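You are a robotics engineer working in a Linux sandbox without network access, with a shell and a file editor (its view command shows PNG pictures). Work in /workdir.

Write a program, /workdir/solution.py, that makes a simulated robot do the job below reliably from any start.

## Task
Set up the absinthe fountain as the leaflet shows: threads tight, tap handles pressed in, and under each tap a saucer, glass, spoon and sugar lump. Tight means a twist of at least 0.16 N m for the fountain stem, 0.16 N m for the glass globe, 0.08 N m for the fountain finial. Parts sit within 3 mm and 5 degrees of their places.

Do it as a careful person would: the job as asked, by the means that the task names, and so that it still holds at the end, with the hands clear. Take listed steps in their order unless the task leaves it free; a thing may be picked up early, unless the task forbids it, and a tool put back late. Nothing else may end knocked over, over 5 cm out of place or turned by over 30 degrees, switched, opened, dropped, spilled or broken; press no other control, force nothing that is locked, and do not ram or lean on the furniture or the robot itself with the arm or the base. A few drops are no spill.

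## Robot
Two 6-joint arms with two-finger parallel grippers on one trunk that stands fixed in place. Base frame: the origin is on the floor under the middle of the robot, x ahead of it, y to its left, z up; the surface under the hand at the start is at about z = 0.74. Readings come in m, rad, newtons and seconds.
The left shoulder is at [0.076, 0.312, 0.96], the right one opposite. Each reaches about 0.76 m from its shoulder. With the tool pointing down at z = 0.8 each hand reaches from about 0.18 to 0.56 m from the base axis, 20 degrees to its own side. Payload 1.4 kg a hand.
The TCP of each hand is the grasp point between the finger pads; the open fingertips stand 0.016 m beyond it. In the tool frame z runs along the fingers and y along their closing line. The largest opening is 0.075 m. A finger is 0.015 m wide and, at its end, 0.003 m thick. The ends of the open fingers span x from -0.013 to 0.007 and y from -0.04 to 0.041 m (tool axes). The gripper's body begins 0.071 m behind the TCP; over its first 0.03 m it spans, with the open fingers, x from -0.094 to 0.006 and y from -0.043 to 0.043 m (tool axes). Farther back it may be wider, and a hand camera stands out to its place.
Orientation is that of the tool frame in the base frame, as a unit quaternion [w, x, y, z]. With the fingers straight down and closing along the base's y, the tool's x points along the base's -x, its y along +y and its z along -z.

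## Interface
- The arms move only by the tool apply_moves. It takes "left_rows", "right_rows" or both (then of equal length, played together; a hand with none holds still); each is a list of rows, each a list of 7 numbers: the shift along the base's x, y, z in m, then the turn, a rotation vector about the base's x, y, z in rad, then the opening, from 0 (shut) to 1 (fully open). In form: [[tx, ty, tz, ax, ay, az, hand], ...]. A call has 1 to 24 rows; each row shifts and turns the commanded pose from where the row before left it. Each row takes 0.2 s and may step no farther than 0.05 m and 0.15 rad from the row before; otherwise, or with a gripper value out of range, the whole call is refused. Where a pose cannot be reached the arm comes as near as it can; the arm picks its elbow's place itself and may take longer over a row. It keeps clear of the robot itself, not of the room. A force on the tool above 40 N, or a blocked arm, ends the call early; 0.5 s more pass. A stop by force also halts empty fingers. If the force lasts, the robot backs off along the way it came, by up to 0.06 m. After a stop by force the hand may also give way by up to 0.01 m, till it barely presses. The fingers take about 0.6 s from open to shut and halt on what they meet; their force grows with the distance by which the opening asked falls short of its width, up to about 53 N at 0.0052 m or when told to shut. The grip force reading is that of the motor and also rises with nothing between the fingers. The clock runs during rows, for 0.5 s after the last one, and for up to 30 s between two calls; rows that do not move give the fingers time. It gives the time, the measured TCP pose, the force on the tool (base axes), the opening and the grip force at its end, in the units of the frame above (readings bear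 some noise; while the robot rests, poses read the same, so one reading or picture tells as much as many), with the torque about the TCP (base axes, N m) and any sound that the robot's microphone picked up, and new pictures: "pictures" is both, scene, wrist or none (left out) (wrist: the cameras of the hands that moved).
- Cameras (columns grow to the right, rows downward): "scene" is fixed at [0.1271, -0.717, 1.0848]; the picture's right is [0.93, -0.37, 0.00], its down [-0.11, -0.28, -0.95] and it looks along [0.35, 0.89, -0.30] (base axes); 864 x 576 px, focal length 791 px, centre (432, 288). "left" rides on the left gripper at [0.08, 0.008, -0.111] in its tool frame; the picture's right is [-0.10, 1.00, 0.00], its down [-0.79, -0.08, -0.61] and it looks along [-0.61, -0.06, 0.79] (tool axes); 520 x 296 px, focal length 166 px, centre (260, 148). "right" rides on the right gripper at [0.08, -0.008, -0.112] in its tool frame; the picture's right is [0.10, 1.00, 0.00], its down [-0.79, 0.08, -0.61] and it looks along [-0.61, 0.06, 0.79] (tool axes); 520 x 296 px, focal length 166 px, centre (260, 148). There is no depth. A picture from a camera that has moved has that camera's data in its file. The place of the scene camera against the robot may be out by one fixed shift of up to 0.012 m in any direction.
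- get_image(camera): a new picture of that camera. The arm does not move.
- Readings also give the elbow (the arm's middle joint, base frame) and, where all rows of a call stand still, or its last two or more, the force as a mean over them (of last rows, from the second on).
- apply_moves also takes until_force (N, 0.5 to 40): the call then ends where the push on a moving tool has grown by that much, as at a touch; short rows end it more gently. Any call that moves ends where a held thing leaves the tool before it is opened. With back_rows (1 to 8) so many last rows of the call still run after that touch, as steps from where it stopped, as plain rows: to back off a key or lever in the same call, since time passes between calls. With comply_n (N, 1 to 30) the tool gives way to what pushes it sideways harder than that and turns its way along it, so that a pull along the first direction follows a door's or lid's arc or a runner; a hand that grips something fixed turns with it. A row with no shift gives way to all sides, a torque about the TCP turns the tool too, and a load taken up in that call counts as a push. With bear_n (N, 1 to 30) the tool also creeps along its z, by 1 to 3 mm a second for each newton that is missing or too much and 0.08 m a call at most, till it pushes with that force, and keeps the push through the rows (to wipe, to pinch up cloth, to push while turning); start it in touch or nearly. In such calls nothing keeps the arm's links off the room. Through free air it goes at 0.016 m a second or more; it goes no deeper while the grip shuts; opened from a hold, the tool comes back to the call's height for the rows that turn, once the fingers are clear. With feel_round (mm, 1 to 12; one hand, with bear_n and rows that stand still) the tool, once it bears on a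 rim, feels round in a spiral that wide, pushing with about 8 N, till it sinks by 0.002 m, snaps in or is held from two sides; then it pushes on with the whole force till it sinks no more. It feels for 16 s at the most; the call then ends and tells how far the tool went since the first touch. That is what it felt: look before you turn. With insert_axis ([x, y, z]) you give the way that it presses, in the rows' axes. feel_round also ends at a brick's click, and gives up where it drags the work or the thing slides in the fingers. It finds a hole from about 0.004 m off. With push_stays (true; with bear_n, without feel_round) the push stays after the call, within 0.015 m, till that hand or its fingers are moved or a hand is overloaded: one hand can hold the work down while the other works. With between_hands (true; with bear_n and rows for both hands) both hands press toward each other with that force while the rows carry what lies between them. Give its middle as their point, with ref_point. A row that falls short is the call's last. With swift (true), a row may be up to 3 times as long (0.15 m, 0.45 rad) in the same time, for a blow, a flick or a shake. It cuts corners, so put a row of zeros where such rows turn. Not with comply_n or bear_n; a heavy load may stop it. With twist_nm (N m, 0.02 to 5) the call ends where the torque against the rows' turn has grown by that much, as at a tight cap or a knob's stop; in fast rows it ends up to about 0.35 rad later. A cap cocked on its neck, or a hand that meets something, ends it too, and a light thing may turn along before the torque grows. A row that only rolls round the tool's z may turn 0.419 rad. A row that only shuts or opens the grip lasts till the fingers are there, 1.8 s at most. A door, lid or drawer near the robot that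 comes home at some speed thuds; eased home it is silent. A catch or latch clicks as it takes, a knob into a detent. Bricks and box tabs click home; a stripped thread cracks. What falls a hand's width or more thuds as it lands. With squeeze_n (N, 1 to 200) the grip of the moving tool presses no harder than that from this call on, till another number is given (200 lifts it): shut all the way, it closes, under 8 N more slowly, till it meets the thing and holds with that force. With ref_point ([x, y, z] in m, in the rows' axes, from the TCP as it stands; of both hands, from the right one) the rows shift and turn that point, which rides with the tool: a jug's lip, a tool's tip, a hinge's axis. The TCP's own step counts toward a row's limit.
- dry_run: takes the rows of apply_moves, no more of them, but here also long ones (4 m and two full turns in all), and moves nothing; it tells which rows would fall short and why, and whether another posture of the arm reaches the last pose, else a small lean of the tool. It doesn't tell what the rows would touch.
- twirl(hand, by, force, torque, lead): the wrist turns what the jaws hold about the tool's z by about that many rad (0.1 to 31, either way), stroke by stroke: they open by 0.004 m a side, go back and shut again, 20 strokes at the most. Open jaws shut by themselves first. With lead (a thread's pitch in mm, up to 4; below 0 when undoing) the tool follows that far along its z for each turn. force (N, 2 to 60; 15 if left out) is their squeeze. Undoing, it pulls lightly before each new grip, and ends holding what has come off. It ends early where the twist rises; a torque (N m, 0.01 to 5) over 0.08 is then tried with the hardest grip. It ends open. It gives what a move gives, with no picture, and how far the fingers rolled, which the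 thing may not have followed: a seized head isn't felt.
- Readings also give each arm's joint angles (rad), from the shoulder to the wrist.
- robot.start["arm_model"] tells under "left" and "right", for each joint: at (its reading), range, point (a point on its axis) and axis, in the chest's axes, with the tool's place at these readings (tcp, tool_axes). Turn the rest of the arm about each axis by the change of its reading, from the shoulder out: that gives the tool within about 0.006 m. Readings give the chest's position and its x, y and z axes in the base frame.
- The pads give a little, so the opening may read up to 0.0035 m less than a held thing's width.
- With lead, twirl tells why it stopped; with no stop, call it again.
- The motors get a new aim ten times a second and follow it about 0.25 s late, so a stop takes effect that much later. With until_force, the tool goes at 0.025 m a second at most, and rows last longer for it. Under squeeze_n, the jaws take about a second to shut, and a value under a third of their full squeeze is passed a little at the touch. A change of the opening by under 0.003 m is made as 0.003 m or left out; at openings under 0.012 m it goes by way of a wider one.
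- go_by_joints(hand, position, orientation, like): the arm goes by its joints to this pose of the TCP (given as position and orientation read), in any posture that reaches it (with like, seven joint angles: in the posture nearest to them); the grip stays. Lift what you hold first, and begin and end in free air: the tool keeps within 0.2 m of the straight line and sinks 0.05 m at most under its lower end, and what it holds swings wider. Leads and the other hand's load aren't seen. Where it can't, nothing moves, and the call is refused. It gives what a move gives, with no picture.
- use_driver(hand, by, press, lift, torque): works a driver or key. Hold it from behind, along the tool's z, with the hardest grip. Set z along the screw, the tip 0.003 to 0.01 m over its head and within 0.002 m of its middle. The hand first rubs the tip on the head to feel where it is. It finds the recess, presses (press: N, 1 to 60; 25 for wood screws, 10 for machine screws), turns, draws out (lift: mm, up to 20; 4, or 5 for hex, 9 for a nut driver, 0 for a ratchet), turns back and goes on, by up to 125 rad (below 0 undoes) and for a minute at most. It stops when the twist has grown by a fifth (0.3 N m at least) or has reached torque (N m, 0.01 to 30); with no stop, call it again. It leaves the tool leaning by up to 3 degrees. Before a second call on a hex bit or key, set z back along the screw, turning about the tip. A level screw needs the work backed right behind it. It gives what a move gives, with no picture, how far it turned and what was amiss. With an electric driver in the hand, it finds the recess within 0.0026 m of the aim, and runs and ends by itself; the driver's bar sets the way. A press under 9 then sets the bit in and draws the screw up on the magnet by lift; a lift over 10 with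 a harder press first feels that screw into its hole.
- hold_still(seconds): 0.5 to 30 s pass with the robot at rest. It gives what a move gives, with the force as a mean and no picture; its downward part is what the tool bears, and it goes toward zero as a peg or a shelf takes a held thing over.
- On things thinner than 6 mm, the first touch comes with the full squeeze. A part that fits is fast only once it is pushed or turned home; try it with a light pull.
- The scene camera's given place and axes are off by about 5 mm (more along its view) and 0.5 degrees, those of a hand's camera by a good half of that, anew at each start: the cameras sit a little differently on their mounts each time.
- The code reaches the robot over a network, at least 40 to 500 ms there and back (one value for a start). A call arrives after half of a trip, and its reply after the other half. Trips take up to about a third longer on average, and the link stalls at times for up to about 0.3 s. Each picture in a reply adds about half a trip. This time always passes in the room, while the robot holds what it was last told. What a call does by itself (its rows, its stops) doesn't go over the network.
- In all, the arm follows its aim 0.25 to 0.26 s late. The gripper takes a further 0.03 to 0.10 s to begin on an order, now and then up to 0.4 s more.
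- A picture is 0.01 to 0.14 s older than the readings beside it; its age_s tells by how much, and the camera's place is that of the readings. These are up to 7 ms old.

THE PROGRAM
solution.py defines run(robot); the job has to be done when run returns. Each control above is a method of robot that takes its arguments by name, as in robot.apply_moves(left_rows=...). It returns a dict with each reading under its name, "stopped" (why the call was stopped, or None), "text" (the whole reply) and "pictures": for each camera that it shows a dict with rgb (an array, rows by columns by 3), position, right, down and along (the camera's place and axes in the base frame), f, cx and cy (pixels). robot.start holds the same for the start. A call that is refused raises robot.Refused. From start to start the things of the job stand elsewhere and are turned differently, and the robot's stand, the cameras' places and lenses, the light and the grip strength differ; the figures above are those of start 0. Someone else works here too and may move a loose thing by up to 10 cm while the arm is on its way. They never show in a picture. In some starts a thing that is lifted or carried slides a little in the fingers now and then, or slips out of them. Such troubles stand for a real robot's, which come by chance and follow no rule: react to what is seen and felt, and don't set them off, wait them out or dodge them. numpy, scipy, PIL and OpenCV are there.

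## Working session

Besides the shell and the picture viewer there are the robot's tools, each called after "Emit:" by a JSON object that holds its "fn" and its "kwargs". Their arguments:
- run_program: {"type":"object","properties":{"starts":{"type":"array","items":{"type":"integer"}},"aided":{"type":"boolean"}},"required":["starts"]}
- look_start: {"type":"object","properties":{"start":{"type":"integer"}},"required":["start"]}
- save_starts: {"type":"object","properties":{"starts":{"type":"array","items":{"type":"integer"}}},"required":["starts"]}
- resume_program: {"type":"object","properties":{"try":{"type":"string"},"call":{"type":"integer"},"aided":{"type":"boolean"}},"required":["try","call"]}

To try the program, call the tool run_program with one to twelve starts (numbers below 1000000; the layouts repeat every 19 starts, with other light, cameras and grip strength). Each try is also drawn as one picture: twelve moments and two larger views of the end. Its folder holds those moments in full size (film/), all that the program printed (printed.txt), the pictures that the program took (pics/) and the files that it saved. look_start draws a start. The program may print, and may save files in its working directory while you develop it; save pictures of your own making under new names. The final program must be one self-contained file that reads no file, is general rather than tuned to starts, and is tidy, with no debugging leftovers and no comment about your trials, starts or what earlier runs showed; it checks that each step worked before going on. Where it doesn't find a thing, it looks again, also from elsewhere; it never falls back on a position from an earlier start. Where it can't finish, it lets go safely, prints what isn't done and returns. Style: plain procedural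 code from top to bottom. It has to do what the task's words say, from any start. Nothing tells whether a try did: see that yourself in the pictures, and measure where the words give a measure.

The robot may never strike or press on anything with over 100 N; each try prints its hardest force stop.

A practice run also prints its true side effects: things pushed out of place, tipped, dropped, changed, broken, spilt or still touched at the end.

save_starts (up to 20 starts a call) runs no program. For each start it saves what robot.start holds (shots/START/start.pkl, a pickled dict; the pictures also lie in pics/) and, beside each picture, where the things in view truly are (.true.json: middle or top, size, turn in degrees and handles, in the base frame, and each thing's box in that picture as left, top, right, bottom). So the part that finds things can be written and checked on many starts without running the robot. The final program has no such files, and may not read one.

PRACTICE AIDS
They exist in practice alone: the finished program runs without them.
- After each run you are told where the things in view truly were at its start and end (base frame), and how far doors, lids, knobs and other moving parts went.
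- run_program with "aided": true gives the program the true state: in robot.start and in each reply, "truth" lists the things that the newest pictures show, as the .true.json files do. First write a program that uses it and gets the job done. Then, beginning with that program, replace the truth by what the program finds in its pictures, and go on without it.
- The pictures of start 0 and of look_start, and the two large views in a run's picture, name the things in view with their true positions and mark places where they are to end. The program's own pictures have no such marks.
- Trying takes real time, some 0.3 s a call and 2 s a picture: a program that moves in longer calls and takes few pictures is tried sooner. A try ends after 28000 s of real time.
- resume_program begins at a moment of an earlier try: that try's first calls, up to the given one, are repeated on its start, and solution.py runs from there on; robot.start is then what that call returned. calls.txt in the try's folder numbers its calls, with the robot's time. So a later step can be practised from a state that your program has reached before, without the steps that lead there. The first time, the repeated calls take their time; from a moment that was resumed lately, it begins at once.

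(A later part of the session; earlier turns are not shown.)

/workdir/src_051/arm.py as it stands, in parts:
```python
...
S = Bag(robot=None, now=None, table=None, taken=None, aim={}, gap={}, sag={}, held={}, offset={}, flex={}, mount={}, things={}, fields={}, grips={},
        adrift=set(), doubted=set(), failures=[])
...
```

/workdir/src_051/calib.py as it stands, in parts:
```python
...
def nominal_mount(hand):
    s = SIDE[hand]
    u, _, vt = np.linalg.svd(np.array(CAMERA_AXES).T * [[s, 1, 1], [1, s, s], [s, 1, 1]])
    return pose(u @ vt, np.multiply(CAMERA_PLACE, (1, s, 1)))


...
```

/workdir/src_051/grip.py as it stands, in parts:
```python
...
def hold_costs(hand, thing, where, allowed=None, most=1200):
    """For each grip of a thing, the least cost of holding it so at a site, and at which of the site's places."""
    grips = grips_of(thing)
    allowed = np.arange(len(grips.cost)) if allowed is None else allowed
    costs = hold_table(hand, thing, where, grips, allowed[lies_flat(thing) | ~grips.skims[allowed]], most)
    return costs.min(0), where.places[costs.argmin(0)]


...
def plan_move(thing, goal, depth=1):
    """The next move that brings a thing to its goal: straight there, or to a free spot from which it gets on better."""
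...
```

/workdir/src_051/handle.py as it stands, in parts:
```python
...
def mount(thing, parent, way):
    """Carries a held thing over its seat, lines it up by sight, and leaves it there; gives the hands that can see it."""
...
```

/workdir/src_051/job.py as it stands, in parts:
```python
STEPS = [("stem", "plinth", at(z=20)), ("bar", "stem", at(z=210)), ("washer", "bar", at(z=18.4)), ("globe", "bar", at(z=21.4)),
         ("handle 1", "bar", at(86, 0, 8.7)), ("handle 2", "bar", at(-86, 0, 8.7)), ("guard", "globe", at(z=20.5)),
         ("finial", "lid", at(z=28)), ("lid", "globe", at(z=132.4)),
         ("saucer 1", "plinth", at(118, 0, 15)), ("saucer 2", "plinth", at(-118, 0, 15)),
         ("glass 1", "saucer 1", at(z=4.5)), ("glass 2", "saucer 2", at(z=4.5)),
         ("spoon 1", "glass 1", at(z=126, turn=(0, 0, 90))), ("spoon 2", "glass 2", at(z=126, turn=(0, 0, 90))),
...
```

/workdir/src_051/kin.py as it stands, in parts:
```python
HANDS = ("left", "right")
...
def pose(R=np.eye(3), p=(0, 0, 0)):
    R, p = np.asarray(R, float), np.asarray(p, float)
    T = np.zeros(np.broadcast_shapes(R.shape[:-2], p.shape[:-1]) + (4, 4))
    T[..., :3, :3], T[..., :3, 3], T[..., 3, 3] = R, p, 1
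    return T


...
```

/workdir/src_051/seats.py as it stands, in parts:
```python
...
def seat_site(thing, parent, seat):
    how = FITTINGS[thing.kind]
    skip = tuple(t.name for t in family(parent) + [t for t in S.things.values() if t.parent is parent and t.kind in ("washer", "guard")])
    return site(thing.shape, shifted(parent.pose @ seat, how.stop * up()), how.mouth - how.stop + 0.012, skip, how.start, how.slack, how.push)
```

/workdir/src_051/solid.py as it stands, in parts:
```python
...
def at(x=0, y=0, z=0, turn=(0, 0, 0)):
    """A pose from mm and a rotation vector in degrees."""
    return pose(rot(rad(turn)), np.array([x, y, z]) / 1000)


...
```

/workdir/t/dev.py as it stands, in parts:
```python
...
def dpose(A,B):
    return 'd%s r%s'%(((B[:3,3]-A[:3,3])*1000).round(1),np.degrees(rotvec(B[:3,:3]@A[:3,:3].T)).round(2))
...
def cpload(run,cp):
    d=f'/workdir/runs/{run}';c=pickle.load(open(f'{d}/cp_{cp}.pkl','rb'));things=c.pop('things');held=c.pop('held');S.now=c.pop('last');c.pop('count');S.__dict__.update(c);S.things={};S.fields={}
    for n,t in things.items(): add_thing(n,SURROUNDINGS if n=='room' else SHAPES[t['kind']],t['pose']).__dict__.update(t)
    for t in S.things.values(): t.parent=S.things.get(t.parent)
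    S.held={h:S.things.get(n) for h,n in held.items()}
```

View /workdir/runs/051_start96/film.png

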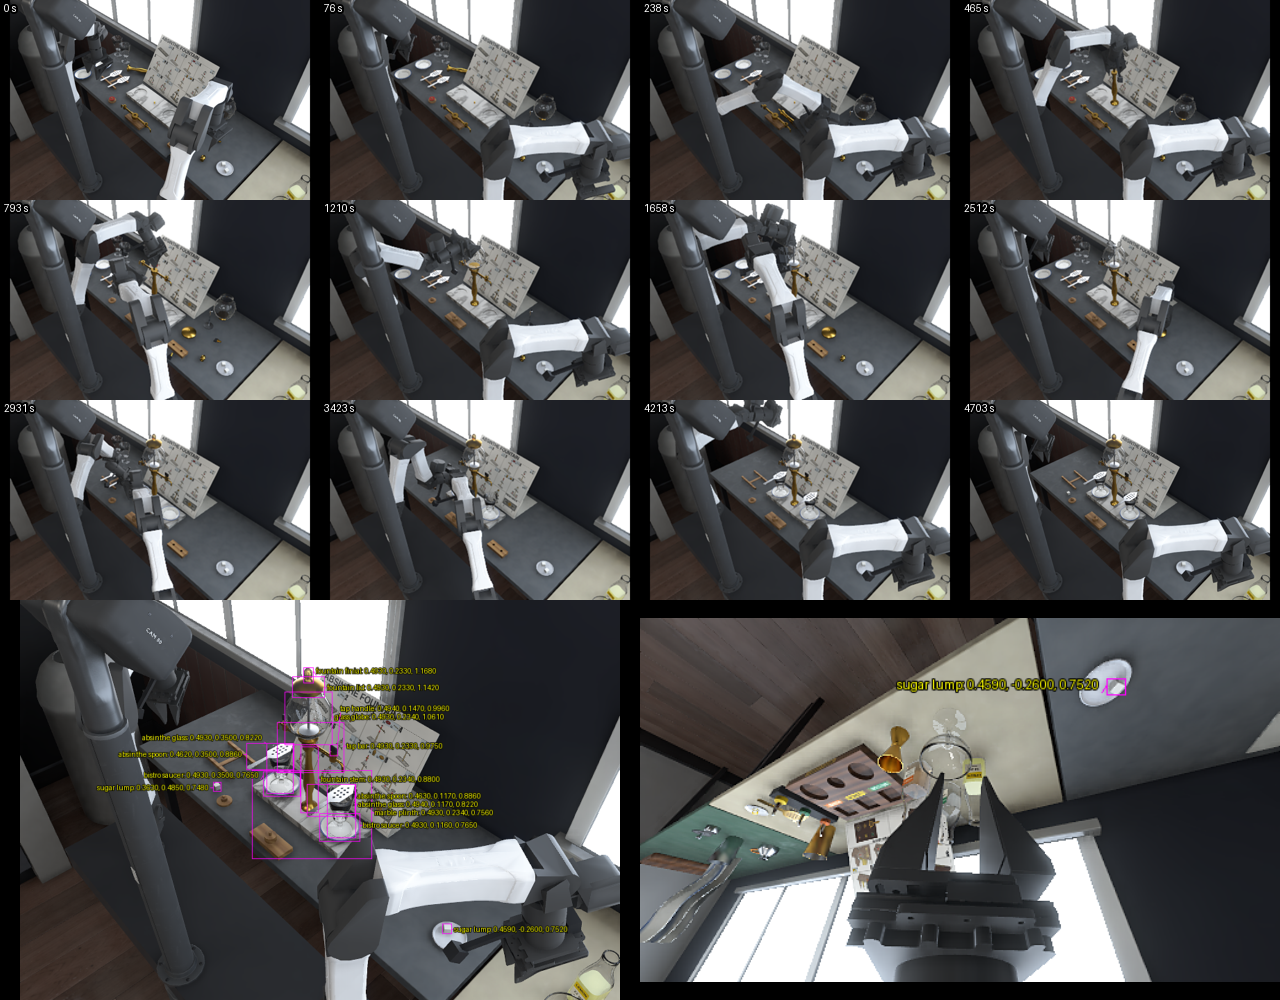

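```bash
cd /workdir; cat > /tmp/s1.py <<'E'
exec(open('/workdir/t/dev.py').read())
cpload('052_start96','stock')
S.grips={}
print(S.table, S.things['leaflet'].pose, S.things['plinth'].pose)
for h in HANDS: print(h,S.offset[h],S.flex[h],dpose(nominal_mount(h),S.mount[h]))
for n,p,seat in STEPS[:-2]:
    t=S.things[n];t.parent=S.things[p];t.seat=seat;t.pose=t.parent.pose@seat
for nm,par in (('sugar 1','spoon 1'),('sugar 2','spoon 2')):
    thing=S.things[nm];parent=S.things[par]
    for k in range(3):
        S.grips={}
        goal=seat_site(thing,parent,at(z=2))
        T={h:hold_costs(h,thing,goal) for h in HANDS}
        print(nm,goal.origin,{h:(np.isfinite(T[h][0]).sum(),T[h][0].min()) for h in HANDS})
    t0=time.time();m=plan_move(thing,goal);print(m and (m.hand,m.cost,m.site is goal,len(m.onward)),time.time()-t0)
E
python3 /tmp/s1.py; cat src/seats.py; cat src/look.py
```

```text
[[ 0.999  0.036  0.024  0.546]
 [-0.036  0.999 -0.002  0.208]
 [-0.024  0.001  1.     0.734]
 [ 0.     0.     0.     1.   ]] [[ 0.998  0.063  0.021  0.575]
 [-0.063  0.998 -0.003  0.211]
 [-0.021  0.001  1.     0.736]
 [ 0.     0.     0.     1.   ]] [[-0.037  0.999  0.019  0.488]
 [-0.999 -0.037 -0.002  0.218]
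 [-0.001 -0.019  1.     0.735]
 [ 0.     0.     0.     1.   ]]
left [ 0.038 -0.006  0.008 -0.017  0.007  0.043] [0.    0.001 0.    0.006 0.011 0.006] d[1.8 1.3 1. ] r[ 0.05  0.15 -0.05]
right [-0.036  0.007  0.006  0.076 -0.002 -0.007] [0.    0.001 0.    0.007 0.013 0.006] d[ 1.1 -2.9  0.9] r[-0.03 -0.29  0.06]
sugar 1 [0.486 0.099 0.883] {'left': (np.int64(91), np.float64(1.6651059230788903)), 'right': (np.int64(277), np.float64(0.8811839404882404))}
sugar 1 [0.486 0.099 0.883] {'left': (np.int64(74), np.float64(1.4631398008510832)), 'right': (np.int64(279), np.float64(0.9588143638960755))}
sugar 1 [0.486 0.099 0.883] {'left': (np.int64(93), np.float64(1.5174265706295433)), 'right': (np.int64(288), np.float64(0.9170261808752782))}
('right', np.float64(3.0948372569358966), True, 0) 1.5953495502471924
sugar 2 [0.495 0.335 0.883] {'left': (np.int64(157), np.float64(1.5104236377475773)), 'right': (np.int64(0), np.float64(inf))}
sugar 2 [0.495 0.335 0.883] {'left': (np.int64(132), np.float64(1.5857569352713081)), 'right': (np.int64(0), np.float64(inf))}
sugar 2 [0.495 0.335 0.883] {'left': (np.int64(115), np.float64(1.4758383470690113)), 'right': (np.int64(0), np.float64(inf))}
('right', np.float64(1.8668639540799299), False, 1) 3.953456401824951
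def fitting(mouth, stop=0, slack=((0, 0),), thread=0.0, start=0.0, turns=0.0, bear=1.0, push=0.0, feels=True, drop=None, turn=0.06, leeway=1.65):
    """How a part meets its seat, in mm over it: where it first engages and how far it goes down freely.

    Slack lists tilts (rad) and further heights at which it may be let go. Thread is the twist (N m) that it needs, start the turn (rad)
    after which it stands by itself, turns how many it takes at least, and bear the push (N) that keeps the work still while it is turned.
    Push is the force (N) that presses it home, a part that feels has to find a hole or a pin, drop is the height at which a part that
    nothing guides is centred and let go, turn is how askew (rad) it may sit, and leeway how much more is let pass at the last look,
    when redoing it has become a risk.
    """
    return Bag(mouth=mouth / 1000, stop=stop / 1000, slack=[(tilt, lift / 1000) for tilt, lift in slack], thread=thread, start=start,
               turns=turns, bear=bear, push=push, feels=feels, drop=drop and drop / 1000, turn=turn, leeway=leeway)


FITTINGS = {
    "stem": fitting(13, 5, thread=0.16, start=1.0, turns=3),
    "bar": fitting(30, turn=0.04),
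    "washer": fitting(11.6, slack=((0, 1), (0, 3), (0, 5))),
    "globe": fitting(8.6, 4, thread=0.16, start=1.0, turns=2),
    "handle": fitting(13.7, 4, push=23, turn=0.052, leeway=1.2),
    "guard": fitting(119.5, slack=((0, 2), (0, 4), (0, 7), (0, 10)), drop=0.5),
    "finial": fitting(8.6, 4.5, thread=0.08, turns=5.4, bear=19),
    "crowned lid": fitting(7.6),
    "saucer": fitting(5, slack=((0, 0), (0, 2)), feels=False),
    "glass": fitting(14, feels=False, drop=2.5, leeway=1.55),
    "spoon": fitting(0, feels=False, drop=1.2, leeway=1.4),
    "sugar": fitting(0, slack=((0, 0), (0.2, 1), (-0.2, 1)), feels=False, drop=1.2, leeway=1.15),
}


def family(thing):
    """A thing and all that it is mounted on."""
    return [thing] + family(thing.parent) if thing else []


def seat_site(thing, parent, seat):
    how = FITTINGS[thing.kind]
    skip = tuple(t.name for t in family(parent) + [t for t in S.things.values() if t.parent is parent and t.kind in ("washer", "guard")])
    return site(thing.shape, shifted(parent.pose @ seat, how.stop * up()), how.mouth - how.stop + 0.012, skip, how.start, how.slack, how.push)
LEAST_SUPPORT = {"glass": 0.22, "globe": 0.18, "guard": 0.22, "saucer": 0.22, "spoon": 0.26, "handle": 0.17}
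SEAT_SUPPORT = {**LEAST_SUPPORT, "spoon": 0.29, "sugar": 0.3, "washer": 0.33}


def look(hand):
    send(hand, [aimed(hand)])
    return snap(hand)


def viewpoint(hand, point, rise, shun=(), skip=(), near=0.12, facing=(), count=6000):
    """Joint angles at which a hand's camera has a clear, near view of a point, or None.

    It looks down by about the angle of rise and across the shunned directions, and keeps off the other arm at the joint angles it faces.
    """
    bearing = np.arctan2(point[1] - 0.3 * SIDE[hand], point[0] - 0.06)
    R = aim(bearing + rng.uniform(-1.5, 1.5, count), rng.uniform(-0.4, 1.9, count), rng.normal(size=count) * 0.6)
    ray = unit(np.c_[rng.uniform(-0.9, 0.9, count), rng.uniform(-0.6, -0.17, count), np.ones(count)]) * near * 4 ** rng.uniform(size=(count, 1))
    T = pose(R, point - (R @ carry(S.mount[hand], ray)[..., None])[..., 0])
    q, reach = solve(hand, T)
    eyes = carry(T, S.mount[hand][:3, 3])
    ways = unit(eyes - point)
    cost = np.log(norm(ray, axis=1)) + np.abs(np.arcsin(ways[:, 2]) - rise) + 0.6 * norm(ray[:, :2] / ray[:, 2:] + (0, 0.33), axis=1) + 0.3 * posture_cost(q, reach)
    cost += sum(1.2 * np.maximum(ways @ unit(way), 0) ** 2 for way in shun)
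    others = [arm_balls(other(hand), angles, gap(other(hand))) for angles in [joints(other(hand)), *facing]]
    skip = (*skip, *[thing.name for thing in S.held.values() if thing])
    order = np.nonzero(reach > 0.02)[0]
    for some in np.array_split(order[np.argsort(cost[order])], len(order) // 160 + 1):
        if len(some):
            line = point + (eyes[some, None] - point) * np.linspace(0.12, 0.9, 20)[:, None]
            sight = np.minimum(room_for(line, 0.0, skip), room_between(line, 0.0, others[0]))
            cost[some] += ramp(sight, 0.018, 0.004)
            some = some[sight > 0.004]
        if len(some):
            balls = arm_balls(hand, q[some], gap(hand))
            some = some[(clearance(hand, q[some]) > 0.025) & (np.min([room_between(balls, RADII, arm) for arm in others], 0) > 0.04)]
        if len(some):
            return q[some[cost[some].argmin()]]
    return None


def resting(thing, shift=0.003):
    """The guess that a thing rests where it was last seen."""
    tilt, turn = (0.004, 0.03) if thing.parent or thing.kind == "plinth" else (0.01 if thing.pose[:3, 2] @ up() > 0.99 else 0.03, 0.1)
    return guess(thing.shape, thing.pose, doubt(thing.pose, shift, 0.0012, tilt, turn, up()), [thing.name])


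def holding(thing, start=None):
    """The guess that a thing is still in the hand, though it may have turned about the closing line and slid down between the pads."""
    start = thing.in_hand if start is None else start
    A, down = np.kron(np.eye(2), start[:3, :3].T), np.r_[0, 0, 0, up() @ tool(thing.hand)[:3, :3] * (1, 0, 1)]
    A[3:, :3] = np.cross(thing.grip.contact, start[:3, :3]).T
    spread = np.diag(np.square([0.015, 0.03, 0.015, 0.0012, 0.0008, 0.0012])) + 0.002 ** 2 * np.outer(down, down)
    return guess(thing.shape, start, A @ spread @ A.T, [thing.name], thing.hand)


def borne_out(thing, result):
    """Whether the newest pictures that show enough of a fitted thing agree with it."""
    shown = result.counts >= 15
    newest = shown & (result.times > result.times[shown].max(initial=0) - 2)
    return not shown.any() or min(result.support, 1.4 * result.each[newest].max()) > LEAST_SUPPORT.get(thing.kind, 0.22)


def difference(form, a, b):
    """How far apart (m) and how turned (rad) two places of a shape are, leaving out what its symmetry hides."""
    off = inv(a) @ b
    spin, span = np.arctan2(off[1, 0] - off[0, 1], off[0, 0] + off[1, 1]), 2 * np.pi / max(form.folds, 1)
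    tilt = np.arccos(np.clip(off[2, 2], -1, 1))
    return norm(carry(off, form.centre) - form.centre), np.hypot(tilt, ((spin + span / 2) % span - span / 2) * (form.folds > 0))


def shift_thing(thing, place):
    """Sets a thing's place, and takes along what is mounted on it."""
    for child in [t for t in S.things.values() if t.parent is thing]:
        shift_thing(child, place @ inv(thing.pose) @ child.pose)
    thing.pose = place


def check_place(thing, views, shift=0.003):
    """Fits a resting thing anew; a finial on its lid is found by the lid."""
    thing = thing.parent if thing.kind == "finial" and thing.parent else thing
    result = fit([resting(thing, shift)], views, (shift + 0.001, shift, 0.002, 0.001, 0.0005, 0.0003))
    note("place", thing, result, views)  # dev
    if borne_out(thing, result):
        shift_thing(thing, result.place)
    elif not (thing.parent and GLASS in thing.shape.paints):
        lose(family(thing)[-1], "is not where it was")


def check_neighbours(thing, views):
    """Makes sure that the larger loose parts round a thing are still where they were."""
    for each in list(S.things.values()):
        loose = each.kind in HOLDS and not (each in family(thing) or each.parent or each.hand or each.absent)
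        if loose and each.shape.size > 0.03 and (thing.name, each.name) not in S.doubted and norm(horizontal(middle(each) - middle(thing))) < 0.25:
            result = fit([resting(each)], views, (0.004, 0.002, 0.001, 0.0005))
            if result.counts.max() >= 30 and result.each[result.counts >= 30].max() < (0.22 if each.kind == "glass" else 0.17):
                note("neighbour", each, result, views)  # dev
                S.doubted.add((thing.name, each.name))
                lose(each, "has been moved")


def hold_scan(thing, views):
    """Likely ways for a thing to sit in the fingers after it has turned and slid, each with how far-fetched it is."""
    contact, down = carry(thing.in_hand, thing.grip.contact), -unit(up() @ tool(thing.hand)[:3, :3] * (1, 0, 1))
    turns = np.linspace(-1, 1, 2 * int(np.clip(thing.shape.size / 0.0025, 12, 24)) + 1) * (0.75 if thing.kind == "sugar" else 1.3)
    axes = [EY] + [0.6 * thing.in_hand[:3, 2]] * (thing.kind == "bar")
    side = np.linspace(-1, 1, 41) * min(0.04, thing.shape.size)
    slides = np.stack(np.meshgrid(side, 0, side, indexing="ij"), -1)[:, 0]
    starts = [turn_about(contact, turn * axis) @ thing.in_hand for axis in axes for turn in turns]
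    sums = np.array([sum(edge_scores(view, thing.shape, view.tools[thing.hand] @ start, slides @ view.tools[thing.hand][:3, :3].T, 70)
                         for view in views) for start in starts])
    odd = np.interp(norm(slides, axis=-1), (0, 0.015, 0.06), (0, 0.005, 0.15))
    odd = odd + 1.5 * norm(slides - np.maximum(slides @ down, 0)[..., None] * down, axis=-1)
    odd = odd + 0.03 * np.abs(np.tile(turns, len(axes)))[:, None, None]
    scores = sums[:, 0] / (sums[:, 1] + 3000) - 0.6 * odd
    peaks = np.argwhere(scores == ndimage.maximum_filter(scores, 5))
    return [(shifted(starts[k], slides[i, j]), odd[k, i, j]) for k, i, j in peaks[np.argsort(-scores[tuple(peaks.T)])[:6]]]


def misfit(thing, in_hand):
    """How badly a way for a thing to sit in the fingers agrees with their opening: the pads have to touch it, and give only a little."""
    pads = np.concatenate([PAD + side * gap(thing.hand) / 2 * EY for side in (-1, 1)])
    bite = -pieces_distance(thing.shape.pieces, carry(inv(in_hand), pads)).reshape(2, -1).min(1).mean()
    return min(130 * max(-0.0001 - bite, bite - 0.002, 0), 0.3)


def check_hold(thing, views):
    """Finds how a thing sits in the hand."""
    grip, contact = thing.grip, carry(thing.in_hand, thing.grip.contact)
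    result = fit([holding(thing)], views, (0.005, 0.003, 0.002, 0.001, 0.0005, 0.0003), 0.002)
    note("hold", thing, result, views)  # dev
    loosened, plain = abs(gap(thing.hand) - grip.width) > 0.0006, len(views) > 1 or thing.shape.size > 0.04
    if loosened or result.support < (0.6 if plain else 0.33):
        tries = [(fit([holding(thing, start)], views, (0.003, 0.002, 0.001, 0.0005, 0.0003), 0.002), odd) for start, odd in hold_scan(thing, views)]
        merit, best = max(((t.support * min(1, t.counts.sum() / 40) - odd - misfit(thing, t.place), t) for t, odd in tries), key=lambda pair: pair[0])
        needed = (1.05 if loosened else 1.12 if plain else 1.25) * max(result.support, 0.33 * (result.counts.sum() < 25)) + 0.01
        if merit > needed - misfit(thing, result.place):
            note("hold again", thing, best, views)  # dev
            result = best
    thing.in_hand, grip.contact, grip.width = result.place, carry(inv(result.place), contact), gap(thing.hand)
    grip.opening = min(max(grip.opening, grip.width + 0.007), MAX_GAP)


def glance(point, count, height=None, skip=()):
    """New pictures of a point from several sides; the hands keep clear of whatever may stand round it up to a height."""
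    views, ways = [], []
    hands = sorted(HANDS, key=lambda hand: (bool(S.held[hand]), abs(point[1] - 0.3 * SIDE[hand])))
    for rise in np.resize([0.8, 1.2, 0.6] if height else [0.4, 0.8], count):
        add_thing("unknown", KEEP_OFF, pose(S.table[:3, :3], point + (height or 0) * up())).absent = not height
        goals = ((hand, viewpoint(hand, point, rise, ways, ["unknown", *skip], 0.18 if height else 0.14)) for hand in hands)
        hand, goal = next(((hand, goal) for hand, goal in goals if goal is not None), (None, None))
        del S.things["unknown"]
        path = hand and plan_route(hand, goal, 0.028)
        if path is not None:
            go(hand, path)
            views.append(look(hand))
            ways.append(views[-1].pose[:3, 3] - point)
    return views


def seat_scan(thing, views, reach):
    """The place at which a thing shows best if it has been turned on its seat, and shifted within a reach."""
    side, span = np.arange(-reach, reach + 0.001, 0.002), 2 * np.pi / thing.shape.folds if thing.shape.folds else 0.0
    shifts = np.stack(np.meshgrid(side, side), -1).reshape(-1, 2) @ S.table[:3, :2].T
    places = thing.pose @ pose(axis_turn(2, np.linspace(-span / 2, span / 2, int(span * thing.shape.size / 0.003) + 1)))
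    sums = np.array([sum((edge_scores(view, thing.shape, place, shifts, 100) for view in views), np.zeros((2, len(shifts)))) for place in places])
    S.fields.clear()
    turn, shift = np.unravel_index((sums[:, 0] / (sums[:, 1] + 3000)).argmax(), (len(places), len(shifts)))
    return shifted(places[turn], shifts[shift])


def find_bar(bar):
    """Finds how the tap bar is turned on the stem, and gives the pictures that show it."""
    views = glance(middle(bar), 3, skip=[t.name for t in S.things.values() if family(t)[-1] is family(bar)[-1]])
    shift_thing(bar, seat_scan(bar, views, 0.0))
    check_place(bar, views, 0.002)
    return views


def relocate(thing):
    """Looks for a lost thing round its last place, and then farther and farther off."""
    spot, views, thing.sought = carry(inv(S.table), middle(thing))[:2], [], False
    members = [t.name for t in S.things.values() if family(t)[-1] is thing]
    for hand in HANDS:
        if not S.held[hand]:
            park(hand)
    for reach in (0.12, 0.25, 1.3)[min(thing.misses // 2, 2):]:
        low, high = np.clip([spot - reach, spot + reach], -TABLE_HALF - 0.02, TABLE_HALF + 0.02)
        xs, ys = (np.linspace(a, b, 2 * int(np.ceil((b - a) / 0.26)) + 1)[1::2] for a, b in zip(low, high))
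        for y, x in product(ys, xs):
            views += glance(carry(S.table, np.array([x, y, 0.02])), 4 if reach < 0.2 else 2, min(2 * thing.shape.size, 0.15) - 0.02, members)
        for thorough in (False, True):
            result = search(thing.kind, views, low, high, members, thorough)
            S.fields.clear()
            result and note("found %.2f" % result.score, thing, result, best_views(views, carry(result.start, thing.shape.centre), 8))  # dev
            if result and result.score > 1.3 * LEAST_SUPPORT.get(thing.kind, 0.22):
                shift_thing(thing, min(like_places(thing.shape, result.place), key=lambda place: norm(place - thing.pose)))
                thing.lost, thing.absent, thing.misses = False, False, thing.misses + 1
                if "bar" in members[1:]:
                    find_bar(S.things["bar"])
                return
    thing.lost, thing.absent = False, True
```

```bash
cd /workdir; head -c 900 runs/051_start96/calls.txt; echo; diff <(head -94 runs/051_start96/calls.txt) <(head -94 runs/052_start96/calls.txt) | head -12; ls runs/051_start96 runs/051_start96/pics | head -14; ls runs/051_start96/pics | wc -l; for f in $(ls runs/052_start96/pics | grep png | sed -n '1p;5p;20p;40p'); do cmp runs/051_start96/pics/$f runs/052_start96/pics/$f && echo same $f; done
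```

```text
1 2.9 s apply_moves
2 4.6 s apply_moves
3 5.6 s apply_moves
4 5.8 s get_image
5 7.7 s apply_moves
6 8.8 s apply_moves
7 9.0 s get_image
8 11.4 s apply_moves
9 12.5 s apply_moves
10 12.7 s get_image
11 14.9 s apply_moves
12 16.0 s apply_moves
13 16.2 s get_image
14 18.9 s apply_moves
15 20.0 s apply_moves
16 20.2 s get_image
17 24.3 s apply_moves
18 25.4 s apply_moves
19 25.5 s get_image
20 28.4 s apply_moves
21 29.5 s apply_moves
22 29.6 s get_image
23 32.8 s apply_moves
24 33.9 s apply_moves
25 34.0 s get_image
26 38.0 s apply_moves
27 39.1 s apply_moves
28 39.3 s get_image
29 43.9 s apply_moves
30 48.1 s apply_moves
31 49.2 s apply_moves
32 49.4 s get_image
33 52.7 s apply_moves
34 53.8 s apply_moves
35 54.0 s get_image
36 57.6 s apply_moves
37 58.7 s apply_moves
38 58.9 s get_image
39 61.8 s apply_moves
40 62.8 s apply_moves
41 63.0 s get_image
42 65.7 s apply_moves
43 66.8 s apply_mo
1c1
< 1 2.9 s apply_moves
---
> 1 3.0 s apply_moves
3,4c3,4
< 3 5.6 s apply_moves
< 4 5.8 s get_image
---
> 3 5.7 s apply_moves
> 4 5.9 s get_image
7c7
< 7 9.0 s get_image
runs/051_start96:
calls.txt
film
film.png
pics
printed.txt
solution.py

runs/051_start96/pics:
000_left.json
000_left.png
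000_right.json
000_right.png
000_scene.json
902
runs/051_start96/pics/000_left.png runs/052_start96/pics/000_left.png differ: byte 44, line 3
runs/051_start96/pics/008_left.png runs/052_start96/pics/008_left.png differ: byte 44, line 3
runs/051_start96/pics/067_right.png runs/052_start96/pics/067_right.png differ: byte 44, line 3
```

```bash
cd /workdir; cat src/handle.py
```

```text
SQUEEZE = {"stem": 60, "bar": 40, "washer": 6, "globe": 60, "glass": 40, "sugar": 6}
TWIST_GRIP = {"stem": 1.4, "globe": 0.47, "finial": 1.0}


def joints_for(hand, T):
    q, reach = solve(hand, T)
    if np.min(reach) < -0.03:
        raise Trouble(f"a pose is out of the {hand} arm's reach")
    return q


def set_fingers(hand, opening, **options):
    send(hand, [aimed(hand)] * 3, opening, **options)


def withdraw(hand, opening, shifts):
    """Opens the fingers and draws them straight away."""
    T = tool(hand)
    set_fingers(hand, opening)
    follow(hand, solve(hand, shifted(T, shifts))[0], 0.3)


def get_clear(hand, opening=0.0):
    """Draws an empty hand out of a tight place."""
    if not S.held[hand] and (opening or clearance(hand, joints(hand), partner=False)[0] < 0.006):
        find_aim(hand)
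        opening = min(max(opening, gap(hand) + 0.008), MAX_GAP)
        way = way_out(hand, tool(hand), opening)
        withdraw(hand, opening, way.shifts if way else np.outer((0.02, 0.04), unit(0.3 * up() - tool(hand)[:3, 2])))


def give_up_grip(thing, hand, grip, way, why):
    """Backs away from a thing, which is then to be looked for anew and taken another way."""
    S.failures.append(thing.pose @ grip.frame)
    withdraw(hand, grip.opening, way.empty)
    lose(family(thing)[-1], why)


def reach_round(thing, hand, grip, way, from_afar=True):
    """Brings the open fingers round a thing, looking at it anew on the way there."""
    park(other(hand))
    thing.pose, S.gap[hand], views = way.place, grip.opening, []
    back = -(way.place @ grip.frame)[:3, 2]
    shifts = way.empty[-1] + np.array([0.05 * (back + up()), 0.07 * up(), 0.07 * back, 0.03 * (back + up())])
    q, reach = solve(hand, shifted(way.place @ grip.frame, shifts))
    for shift in [*shifts[(reach > 0) & (clearance(hand, q) > 0.02) & from_afar][:1], way.empty[-1]]:
        travel(hand, joints_for(hand, shifted(thing.pose @ grip.frame, shift)))
        views.append(look(hand))
        check_neighbours(thing, views[-1:])
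        check_place(thing, views)
        if norm(carry(thing.pose, grip.contact) - carry(way.place, grip.contact)) > 0.008 or difference(thing.shape, way.place, thing.pose)[1] > 0.12:
            raise Trouble(f"the {thing.name} lies otherwise than was thought")
    settle(hand, joints_for(hand, shifted(thing.pose @ grip.frame, way.empty[-1])), tolerance=0.0015)
    stopped = follow(hand, joints_for(hand, shifted(thing.pose @ grip.frame, np.r_[way.empty[::-1], [np.zeros(3)]])), 0.3)
    goal = joints_for(hand, thing.pose @ grip.frame)
    if stopped or not settle(hand, goal, tolerance=0.0015) and norm((tool(hand) - fk(hand, goal))[:3, 3]) > 0.004:
        give_up_grip(thing, hand, grip, way, "could not be reached")
    check_place(thing, views + [snap(hand)], 0.002)
    settle(hand, joints_for(hand, thing.pose @ grip.frame))


def has_hold(hand, width):
    return max(0.9 * width - 0.003, 0.4 * width) < gap(hand) < 1.1 * width + 0.004


def grasp(thing, move):
    hand, grip = move.hand, move.grip
    reach_round(thing, hand, grip, move.start)
    if lies_flat(thing):
        follow(hand, joints_for(hand, thing.pose @ grip.frame), 0.25, 2.5)
    set_fingers(hand, 0, squeeze_n=SQUEEZE.get(thing.kind, 30))
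    log("  shut, expected %.1f" % (grip.width * 1000), felt(hand))  # dev
    if not has_hold(hand, grip.width):
        give_up_grip(thing, hand, grip, move.start, "was not between the fingers")
    grip.width, thing.home = gap(hand), thing.pose if thing.home is None else thing.home
    thing.in_hand = inv(tool(hand)) @ thing.pose
    thing.in_hand[1, 3] -= carry(thing.in_hand, grip.contact)[1]
    thing.hand, thing.grip, thing.planned, S.held[hand], S.taken = hand, grip, move.end, thing, thing
    thing.parent, thing.done, thing.sought, thing.turned = None, False, False, 0.0


def pick(thing, move):
    grasp(thing, move)
    T = tool(move.hand)
    follow(move.hand, solve(move.hand, shifted(T, move.start.loaded))[0], 0.3)
    check_hold(thing, [look(move.hand)])
    if has_slid(thing, move.start):
        S.failures.append(T)


def over(thing, place, heights):
    """Joint angles that hold a thing at heights over a place."""
    return joints_for(thing.hand, shifted(place, np.multiply.outer(heights, up())) @ inv(thing.in_hand))


def height_over(thing, place):
    return (world_pose(thing)[:3, 3] - place[:3, 3]) @ up()


def lower(thing, place, height, tolerance=0.0008):
    """Brings a held thing's foot straight up or down, and then precisely, to a height over a place; tells whether it met nothing."""
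    follow(thing.hand, over(thing, place, np.linspace(height_over(thing, place), height, 5)[1:]), 0.25)
    return settle(thing.hand, over(thing, place, height), thing.in_hand[:3, 3], tolerance)


def lift_off(thing, way):
    """Lifts a thing that is still held near its place straight up to the top of its way down."""
    top = way.loaded[-1] @ up()
    rise = min(top + 0.004 - height_over(thing, way.place), top + 0.03)
    if thing.hand and rise > 0 and norm(horizontal(middle(thing) - way.origin)) < 0.1:
        follow(thing.hand, solve(thing.hand, shifted(tool(thing.hand), np.outer(np.linspace(0, rise, 8)[1:], up())))[0], 0.25)


def creep(thing, place, bottom):
    """Lowers a held thing in short, corrected steps till it is down at a height over a place or rests on something.

    It gives how far aside its foot was at the last free step.
    """
    top = height_over(thing, place)
    heights = np.linspace(top, bottom - 0.003, max(int((top - bottom) / 0.0017), 0) + 4)
    goals, foot = over(thing, place, heights), world_pose(thing)[:3, 3] - place[:3, 3]
    for last, goal, height in zip(goals, goals[1:], heights[1:]):
        free = height_over(thing, place)
        nudge(thing.hand, goal, thing.in_hand[:3, 3], goal - last)
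        if height_over(thing, place) < free - 0.001:
            foot = world_pose(thing)[:3, 3] - place[:3, 3]
        if not bottom < height_over(thing, place) < height + 0.0035 or norm(horizontal(held_back(thing.hand, thing.in_hand[:3, 3]))) > 0.011:
            break
    return horizontal(foot)


def touch_down(thing, place):
    """Feels at what height a held thing meets its place, and centres it there; gives the place at that height.

    The arm gives way at a slant as it hands over a weight, so a heavy thing is set down anew till it lands in the middle.
    """
    creep(thing, place, -0.003)
    log("  crept", (world_pose(thing)[:3, 3] - place[:3, 3]) * 1000, felt(thing.hand))  # dev
    place = shifted(place, min(height_over(thing, place), 0.003) * up())
    q, weight = over(thing, place, 0.0), 9.81 * thing.shape.mass * (thing.shape.mass > 0.1)
    J = jacobian(thing.hand, q, place[:3, 3])[3:]
    slant = J / STIFFNESS @ J[2]
    lead = 0.0012 * horizontal(slant) / slant[2] * (weight > 0)
    for _ in range(4):
        lower(thing, shifted(place, lead), 0.0012, 0.0006)
        log("  centred", (world_pose(thing)[:3, 3] - place[:3, 3]) * 1000, felt(thing.hand))  # dev
        if weight:
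            follow(thing.hand, q, 0.25, weight, carry(place, thing.shape.weight_at))
        miss = horizontal(world_pose(thing)[:3, 3] - place[:3, 3])
        log("  landed", miss * 1000)  # dev
        if norm(miss) < 0.001:
            break
        lead -= 0.6 * miss * (weight > 0)
    return place


def feel_in(thing, place, mouth):
    """Dabs a held thing on the likeliest spots round its place till it sinks past the mouth; gives the place as it was felt, or None."""
    spots = 0.0013 * rng.normal(size=(400, 2)) @ S.table[:3, :2].T
    odds, spot = np.ones(len(spots)), np.zeros(3)
    for _ in range(7):
        aside = spot + creep(thing, shifted(place, spot), mouth - 0.003)
        log("  dab", spot * 1000, aside * 1000, "h %.1f mouth %.1f" % (height_over(thing, place) * 1000, mouth * 1000), felt(thing.hand))  # dev
        if height_over(thing, place) < mouth - 0.0025:
            return shifted(place, (spot + aside * (thing.grip.contact[2] < 0.06)) / 2)
        odds *= 0.15 + 0.85 * ramp(norm(spots - aside, axis=1), 0.0007, 0.0016)
        spot = spots[((norm(spots - spots[:, None], axis=2) < 0.001) @ odds).argmax()]
        lower(thing, shifted(place, spot), height_over(thing, place) + 0.003)
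    return None


def feel_rim(thing, place, mouth):
    """Rests a held thing on the rim beside its place, and learns from the height how far it has slid down in the fingers."""
    beside, clear = shifted(place, 0.004 * S.table[:3, 1]), height_over(thing, place) + 0.006
    for spot in (place, beside):
        lower(thing, spot, clear)
    creep(thing, beside, mouth - 0.001)
    slid = np.clip(height_over(thing, place) - mouth, 0, 0.008)
    log("  rim, slid %.1f" % (slid * 1000))  # dev
    thing.in_hand = inv(tool(thing.hand)) @ shifted(world_pose(thing), -slid * up())
    for spot in (beside, place):
        lower(thing, spot, mouth + 0.003)


def slide_to(thing, place, height, push=0.0):
    """Moves a held thing straight down to a height over a place, if need be under a push; tells whether it got there."""
    if height_over(thing, place) > height + 0.002:
        q = over(thing, place, np.linspace(height_over(thing, place), height, 4)[1:])
        follow(thing.hand, q, 0.25, push, place[:3, 3])
        if push:
            follow(thing.hand, q[-1], 0.25)
        log("  at %.1f push %.1f" % (height * 1000, push), (world_pose(thing)[:3, 3] - place[:3, 3]) * 1000, felt(thing.hand))  # dev
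    return height_over(thing, place) < height + 0.0035 + 0.1 * height


def insert(thing, place, mouth):
    """Takes a held thing from just over the mouth down to its place; gives that place as it was felt."""
    felt_place, guided = feel_in(thing, place, mouth), thing.grip.contact[2] < 0.06
    if felt_place is None:
        feel_rim(thing, place, mouth)
        felt_place = feel_in(thing, place, mouth)
    for height in [*np.arange(mouth - 0.018, 0.004, -0.025), 0]:
        if felt_place is None:
            break
        down = slide_to(thing, felt_place, height)
        if guided:
            felt_place = shifted(felt_place, 0.7 * horizontal(world_pose(thing)[:3, 3] - felt_place[:3, 3]))
            down = down or slide_to(thing, felt_place, height, 1.5 + 9.81 * thing.shape.mass)
        if not down:
            felt_place = feel_in(thing, felt_place, height_over(thing, place))
    if felt_place is None:
        raise Trouble(f"the {thing.name} did not go in")
    return felt_place


def release(thing, place, way, drop=None):
    """Leaves a held thing at its place; unless it is to drop the last bit, the weight of a heavy one is handed over before the fingers open."""
    hand, q = thing.hand, over(thing, place, drop or 0.0)
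    let_go(thing)
    if thing.shape.mass > 0.1 and drop:
        send(hand, [motor_aim(hand, q)] * 2, thing.grip.opening)
    elif thing.shape.mass > 0.1:
        follow(hand, q, 0.25)
        log("  handed", (carry(tool(hand), thing.in_hand[:3, 3]) - place[:3, 3]) * 1000, felt(hand))  # dev
    thing.pose = place
    withdraw(hand, thing.grip.opening, way.empty)


def has_slid(thing, way, leeway=1.0):
    """Whether a held thing sits otherwise in the fingers than it did when its way was planned."""
    shift, turn = difference(thing.shape, way.in_hand, thing.in_hand)
    return shift > 0.008 * leeway or turn > 0.12 * leeway


def approach(thing, where):
    """How a held thing gets from here to a site, with a clear path to the top of its way down; or None."""
    park(other(thing.hand))
    way = landing(thing, where)
    if not way and norm(thing.planned.origin - where.origin) < 0.002 and not has_slid(thing, thing.planned, 0.5):
        way = thing.planned
    if way:
        way.path = plan_route(thing.hand, over(thing, way.place, way.loaded[-1] @ up()), 0.027)
    return way if way and way.path is not None else None


def check_carried(thing, way, views):
    check_hold(thing, views)
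    if has_slid(thing, way):
        raise Trouble(f"the {thing.name} moved in the fingers")


def put_down(thing, way):
    hand = thing.hand
    go(hand, way.path, 0.8)
    send(hand, [aimed(hand)])
    views = side_views(thing, way, middle(thing), [], 1 if thing.shape.centre[2] > 0.05 else 0)
    check_carried(thing, way, views)
    check_neighbours(thing, views)
    if not lower(thing, way.place, 0.0005, 0.0012) and height_over(thing, way.place) > 0.006 and thing.faults < 3:
        thing.faults, thing.grip.faults = thing.faults + 1, 2
        raise Trouble(f"the {thing.name} met something over the table")
    release(thing, way.place, way)
    if thing.kind == "handle" and abs(way.place[2, 0]) > 0.45:
        lose(thing, "has been tipped over")
    thing.pose = shifted(thing.pose, ((way.origin - way.place[:3, 3]) @ up()) * up())
    check_place(thing, [look(hand)], 0.004)


def let_down(hand):
    """Lowers what a hand holds till it rests on something, and lets go of it there."""
    for _ in range(60):
        T = tool(hand)
        if not S.held[hand] or held_back(hand, np.zeros(3))[2] < -0.008:
            break
        send(hand, [motor_aim(hand, solve(hand, shifted(T, -depth * up()))[0]) for depth in (0.004, 0.008, 0.012)])
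    if S.held[hand]:
        let_go(S.held[hand])
    get_clear(hand)


def post_helper(thing, way, point, skip, sight):
    """Brings the other hand's camera to where it sees a point across another line of sight; tells whether it could."""
    hand, helper = thing.hand, other(thing.hand)
    T = way.place @ inv(thing.in_hand)
    facing = solve(hand, shifted(T, np.array([np.zeros(3), way.empty[-1]])))[0]
    add_thing("seated", thing.shape, way.place)
    goal = viewpoint(helper, point, 0.35, [sight, -sight], [*skip, "seated"], facing=facing)
    del S.things["seated"]
    path = None if goal is None else plan_route(helper, goal, 0.02)
    if path is not None:
        go(helper, path)
        send(helper, [aimed(helper)])
    return path is not None


def side_views(thing, way, point, skip, count, posted=False):
    """Pictures of a held thing and a point near it: by the other hand from new sides and, if posted, from where it is, then by its own."""
    helper = other(thing.hand)
    views = [snap(helper)] if posted else []
    for _ in range(count):
        eye = views[-1].pose[:3, 3] if views else carry(tool(thing.hand), S.mount[thing.hand][:3, 3])
        if post_helper(thing, way, point, skip, horizontal(eye - point)):
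            views.append(snap(helper))
    return views + [snap(thing.hand)]


def align(thing, parent, views):
    """Fits a held thing and what it is to go on together, starting from several heights."""
    pairs = [(holding(thing), resting(parent)) for _ in range(3)]
    for (carried, base), lift in zip(pairs, (0, 0.003, -0.003)):
        carried.place = carried.start @ pose(p=lift * EZ)
        fit([carried, base], views, (0.005, 0.003, 0.002, 0.001, 0.0005, 0.0003), 0.0015)
    carried, base = max(pairs, key=lambda pair: pair[0].support + pair[1].support)
    note("align", thing, carried, views); note("align", parent, base, views)  # dev
    if not borne_out(parent, base):
        lose(family(parent)[-1], "is not where it was")
    thing.in_hand = carried.place
    shift_thing(parent, base.place)


def fit_on_seat(thing, start, views, coarse):
    """Fits a thing and what it sits on together."""
    placed = guess(thing.shape, start, doubt(start, 0.003, 0.003, 0.04, 0.08, up()), [thing.name])
    placed.base = resting(thing.parent, 0.001 if thing.parent.parent else 0.003)
    fit([placed, placed.base], views, (0.008, 0.006, 0.004, 0.002, 0.001, 0.0005, 0.0003)[0 if coarse else 2:], 0.0012)
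    note("inspect", thing, placed, views); note("inspect", thing.parent, placed.base, views)  # dev
    placed.seen = placed.counts.max(initial=0) >= 15 and placed.support > SEAT_SUPPORT.get(thing.kind, 0.22)
    placed.found, seat = thing.parent.pose @ inv(placed.base.place) @ placed.place, thing.parent.pose @ thing.seat
    waist = thing.shape.centre[2] * EZ * (thing.kind != "guard")
    placed.off, placed.turned = carry(placed.found, waist) - carry(seat, waist), difference(thing.shape, seat, placed.found)[1]
    if thing.kind == "handle":
        placed.turned = max(0.6 * placed.turned, 1.7 * abs(bar_skew(thing.parent, placed.base.place)))
    log("  off", placed.off * 1000, "%.1f deg" % (placed.turned * 57.3))  # dev
    return placed


def inspect(thing, views):
    """Fits a thing that has been left on its seat, from more sides if in doubt; gives how far it is off sideways and upward (m), and turned (rad)."""
    placed = fit_on_seat(thing, thing.pose, views, False)
    if not placed.seen or norm(placed.off) > 0.0018 or placed.turned > 0.04 or FITTINGS[thing.kind].drop and len(views) < 4:
        skip = [t.name for t in S.things.values() if t in family(thing) or thing in family(t)]
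        views = views[-3:] + (find_bar(thing.parent) if thing.kind == "handle" else glance(middle(thing), 3, skip=skip))
        placed = fit_on_seat(thing, thing.pose, views, not placed.seen)
    if placed.support < 0.36 and not thing.fast:
        turned = fit_on_seat(thing, seat_scan(thing, views, 0.012), views, False)
        placed = turned if turned.seen and turned.support > max(1.3 * placed.support, 0.27) else placed
    if not placed.seen:
        stays = borne_out(thing.parent, placed.base)
        if stays and thing.fast:
            return np.zeros(3), 0.0, 0.0
        if not thing.fast and (stays or not thing.parent.parent):
            thing.parent, thing.done = None, False
        lose(family(thing)[-1], "is not where it was put")
    shift_thing(thing, placed.found)
    return horizontal(placed.off), placed.off @ up(), placed.turned


def press(thing, place):
    """Pushes a held thing home, harder each time, till it is heard to snap in; the push is taken off again within the same move.

    One that is down in its socket but does not snap stays there, to be taken by a grip that can push harder.
    """
    hand, q = thing.hand, over(thing, place, 0.0)
    for force in FITTINGS[thing.kind].push * np.array([0.7, 0.85, 1]):
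        force = most_push(hand, q, force, place[:3, 3], MAX_BRIEF_LAG)
        stopped = send(hand, [motor_aim(hand, q, share * force, place[:3, 3]) for share in np.interp(np.arange(1, 25), [0, 10, 15, 24], [0, 1, 1, 0.05])])
        log("  press %.1f" % force, (world_pose(thing)[:3, 3] - place[:3, 3]) * 1000, felt(hand))  # dev
        if thing.fast or stopped or height_over(thing, place) > 0.007:
            break
    S.failures += [fk(hand, q)] * (not thing.fast)
    if not thing.fast and height_over(thing, place) > 0.007:
        raise Trouble(f"the {thing.name} did not snap in")


def bar_skew(bar, place):
    """By what angle the tap bar at a place is turned from the line of the plinth."""
    off = inv(bar.parent.pose @ bar.seat) @ place
    return np.arctan(off[1, 0] / off[0, 0])


def square_bar(bar, handle, place, way):
    """Turns the tap bar into line by a handle that is held fast in it, and gives the handle's new place.

    The push that this takes grows slowly, and is taken off again so that the hand does not spring aside as it opens.
    """
    hand, here, push = handle.hand, world_pose(handle), 0.0
    turn = turn_about(bar.pose[:3, 3], -bar_skew(bar, bar.pose) * up())
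    shift_thing(bar, turn @ bar.pose)
    place, way.empty, sideways = turn @ place, way.empty @ turn[:3, :3].T, bar.pose[:3, 1]
    spin = turn_about(here[:3, 3], rotvec(place[:3, :3] @ here[:3, :3].T) @ up() * up())
    q = joints_for(hand, shifted(spin @ tool(hand), horizontal((place - here)[:3, 3])))
    lever = sideways @ jacobian(hand, q, place[:3, 3])[3:]
    follow(hand, q, 0.25, 0.5, place[:3, 3])
    for _ in range(14):
        miss = (place - world_pose(handle))[:3, 3] @ sideways
        if abs(miss) < 0.0008:
            break
        push = np.clip(push + (miss + 0.0006 * np.sign(miss)) / (lever / STIFFNESS @ lever), -4, 4)
        send(hand, [motor_aim(hand, q, 0.5, place[:3, 3]) + push * lever / STIFFNESS] * 2)
    follow(hand, joints(hand), 0.25)
    log("  squared", np.degrees(rotvec(turn[:3, :3])), "push %.1f" % push, _, (world_pose(handle) - place)[:3, 3] * 1000, felt(hand))  # dev
    return place


def straighten(handle):
    """Takes hold of a handle that is fast in the tap bar once more, and turns it and the bar into line; gives the hand that did it.

    A grip across the handle's faces is the last choice, since the fingers push the bar round as they shut.
    """
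    bar, skip = handle.parent, [t.name for t in family(handle.parent)]
    here = site(handle.shape, handle.pose, 0.002, skip)
    there = site(handle.shape, turn_about(bar.pose[:3, 3], -bar_skew(bar, bar.pose) * up()) @ handle.pose, 0.002, skip)
    holds, narrow = {hand: hold_costs(hand, handle, there) for hand in HANDS}, grips_of(handle).width < 0.02
    move = direct_move(handle, here, there, {hand: (costs + 6 * narrow, places) for hand, (costs, places) in holds.items()})
    if move is None:
        return []
    log("===== straighten", told(move))  # dev
    grasp(handle, move)
    place = min(like_places(handle.shape, bar.pose @ handle.seat), key=lambda place: norm(place - handle.pose))
    release(handle, square_bar(bar, handle, place, move.start), move.start)
    handle.parent = bar
    return [move.hand]


def start_thread(thing, place):
    """Turns a held part onto its thread under a light push, and makes sure that a pull no longer lifts it; gives where it then stands."""
    hand, foot = thing.hand, place[:3, 3]
    places = place @ pose(axis_turn(2, -np.linspace(0, FITTINGS[thing.kind].start, 9)))
    q = joints_for(hand, places @ inv(thing.in_hand))
    follow(hand, q, 0.3, 5 + 9.81 * thing.shape.mass, foot)
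    low = height_over(thing, place)
    log("  turned", (world_pose(thing)[:3, 3] - place[:3, 3]) * 1000, felt(hand))  # dev
    follow(hand, q[-1], 0.25, -3.5, foot)
    log("  pulled", (world_pose(thing)[:3, 3] - place[:3, 3]) * 1000, felt(hand))  # dev
    if height_over(thing, place) > low + 0.003:
        raise Trouble(f"the {thing.name} did not catch its thread")
    return places


def twist_on(thing, hand):
    """The twist with which a thing resists a clockwise turn; a high one is the mean of three readings."""
    twists = []
    while len(twists) < (3 if sum(twists) > 0.07 else 1):
        if twists:
            send(hand, [aimed(hand)])
        twists.append((S.now[hand + "_moment"] + np.cross(tool(hand)[:3, 3] - thing.pose[:3, 3], S.now[hand + "_force"])) @ up())
    return np.mean(twists)


def turn_once(thing, stroke, twists):
    """Grips a started part, turns it through one stroke and brings the open fingers back; tells how often it stood firm.

    The fingers squeeze so lightly that they slip before the work is moved. Work that stands loose is held still by a push.
    """
    how, hand, grip, firm, loose = FITTINGS[thing.kind], stroke.hand, stroke.grip, 0, thing.parent.kind == "lid"
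    slips = (np.array(twists) > 0.12).sum()
    set_fingers(hand, 0, squeeze_n=min(TWIST_GRIP[thing.kind] / grip.width * 1.06 ** min(slips, 8), 60))
    if not has_hold(hand, grip.width):
        give_up_grip(thing, hand, grip, stroke, "was not between the fingers")
    sink = np.clip(0.0002 * stroke.angles, 0, max(height_over(thing, thing.parent.pose @ thing.seat), 0))
    q = joints_for(hand, thing.pose @ pose(axis_turn(2, -stroke.angles), -np.outer(sink, EZ)) @ grip.frame)
    for first in range(1, len(q), 2):
        last, near_end = min(first + 1, len(q) - 1), thing.turned > 2 * np.pi * how.turns
        follow(hand, q[first:last + 1], 0.8, how.bear if near_end else min(how.bear, 9), thing.pose[:3, 3])
        thing.turned += stroke.angles[last] - stroke.angles[first - 1]
        if loose and norm(horizontal((tool(hand) - fk(hand, q[last]))[:3, 3])) > 0.0075:
            break
        twists.append(twist_on(thing, hand))
        firm += near_end and twists[-1] > 1.25 * how.thread + np.clip(np.median(twists), 0, 0.05)
        if firm + stroke.firm == 2:
            break
    log("  stroke", "%.1f" % (thing.turned / 6.283), " ".join("%.2f" % t for t in twists[-(last + 1) // 2:]), (tool(hand)[:3, 3] - fk(hand, q[last])[:3, 3]) * 1000, felt(hand))  # dev
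    follow(hand, q[last], 0.25)
    thing.pose = shifted(thing.pose, -sink[last] * up())
    if loose:
        shift_thing(thing.parent, shifted(thing.parent.pose, horizontal((tool(hand) - fk(hand, q[last]))[:3, 3])))
    set_fingers(hand, grip.opening)
    follow(hand, joints_for(hand, thing.pose @ pose(axis_turn(2, -stroke.angles[last::-1])) @ grip.frame), 0.9)
    if loose:
        check_place(thing, [look(hand)])
    return firm


def tighten(thing):
    """Screws a started part down, stroke by stroke, till it has twice stood firm against well over the twist that it needs."""
    stroke, twists = turning_grip(thing, FITTINGS[thing.kind].bear), []
    hand, grip, stroke.firm = stroke.hand, stroke.grip, 0
    log("===== tighten", thing.name, hand, "c%.1f" % stroke.cost, grip.contact * 1000, len(stroke.angles), "pitch %.0f" % np.degrees(np.arcsin(-grip.frame[2, 2])))  # dev
    reach_round(thing, hand, grip, stroke)
    for _ in range(int(60 / stroke.angles[-1])):
        stroke.firm += turn_once(thing, stroke, twists)
        if stroke.firm == 2:
            break
        settle(hand, joints_for(hand, thing.pose @ grip.frame), tolerance=0.0015, tries=2)
    withdraw(hand, grip.opening, stroke.empty)
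    if stroke.firm < 2:
        raise Trouble(f"the {thing.name} did not come tight")
    thing.fast = True
    return [hand]


def line_up(thing, parent, way, views, height):
    """Centres a held thing by sight at a height over its seat, and gives the seat's place."""
    before = parent.pose
    check_carried(thing, way, views)
    align(thing, parent, views)
    way.place = parent.pose @ inv(before) @ way.place
    settle(thing.hand, over(thing, way.place, height_over(thing, way.place)), thing.in_hand[:3, 3], 0.002)
    if not lower(thing, way.place, height, 0.0006) and height_over(thing, way.place) > height + 0.003:
        raise Trouble(f"the {thing.name} met something over its seat")
    return way.place


def mount(thing, parent, way):
    """Carries a held thing over its seat, lines it up by sight, and leaves it there; gives the hands that can see it."""
    how, hand, mouth = FITTINGS[thing.kind], thing.hand, way.loaded[-1] @ up() - 0.012
    go(hand, way.path, 0.8)
    views = side_views(thing, way, way.place[:3, 3] + (mouth + 0.004) * up(), [parent.name], 1)
    point, hands = line_up(thing, parent, way, views, mouth + 0.004)[:3, 3] + (mouth + 0.004) * up(), [view.hand for view in views[::-1]]
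    place = line_up(thing, parent, way, side_views(thing, way, point, [parent.name], how.feels, len(hands) > 1), mouth + 0.0029)
    if how.feels:
        place = insert(thing, place, mouth)
    if how.drop:
        lower(thing, way.place, how.drop)
        place = line_up(thing, parent, way, side_views(thing, way, way.place[:3, 3] + 0.005 * up(), [parent.name], 2), how.drop)
        log("  hover", (world_pose(thing)[:3, 3] - place[:3, 3]) * 1000, felt(hand))  # dev
    elif not how.feels:
        place = touch_down(thing, place)
    if how.push:
        press(thing, shifted(place, -how.stop * up()))
        place = square_bar(parent, thing, shifted(way.place, -how.stop * up()), way) if thing.fast else place
    if how.start:
        park(other(hand))
        places = start_thread(thing, place)
        place, way.empty = places[-1], way.empty @ (places[-1] @ inv(place))[:3, :3].T
    release(thing, place, way, how.drop)
    return hands
```

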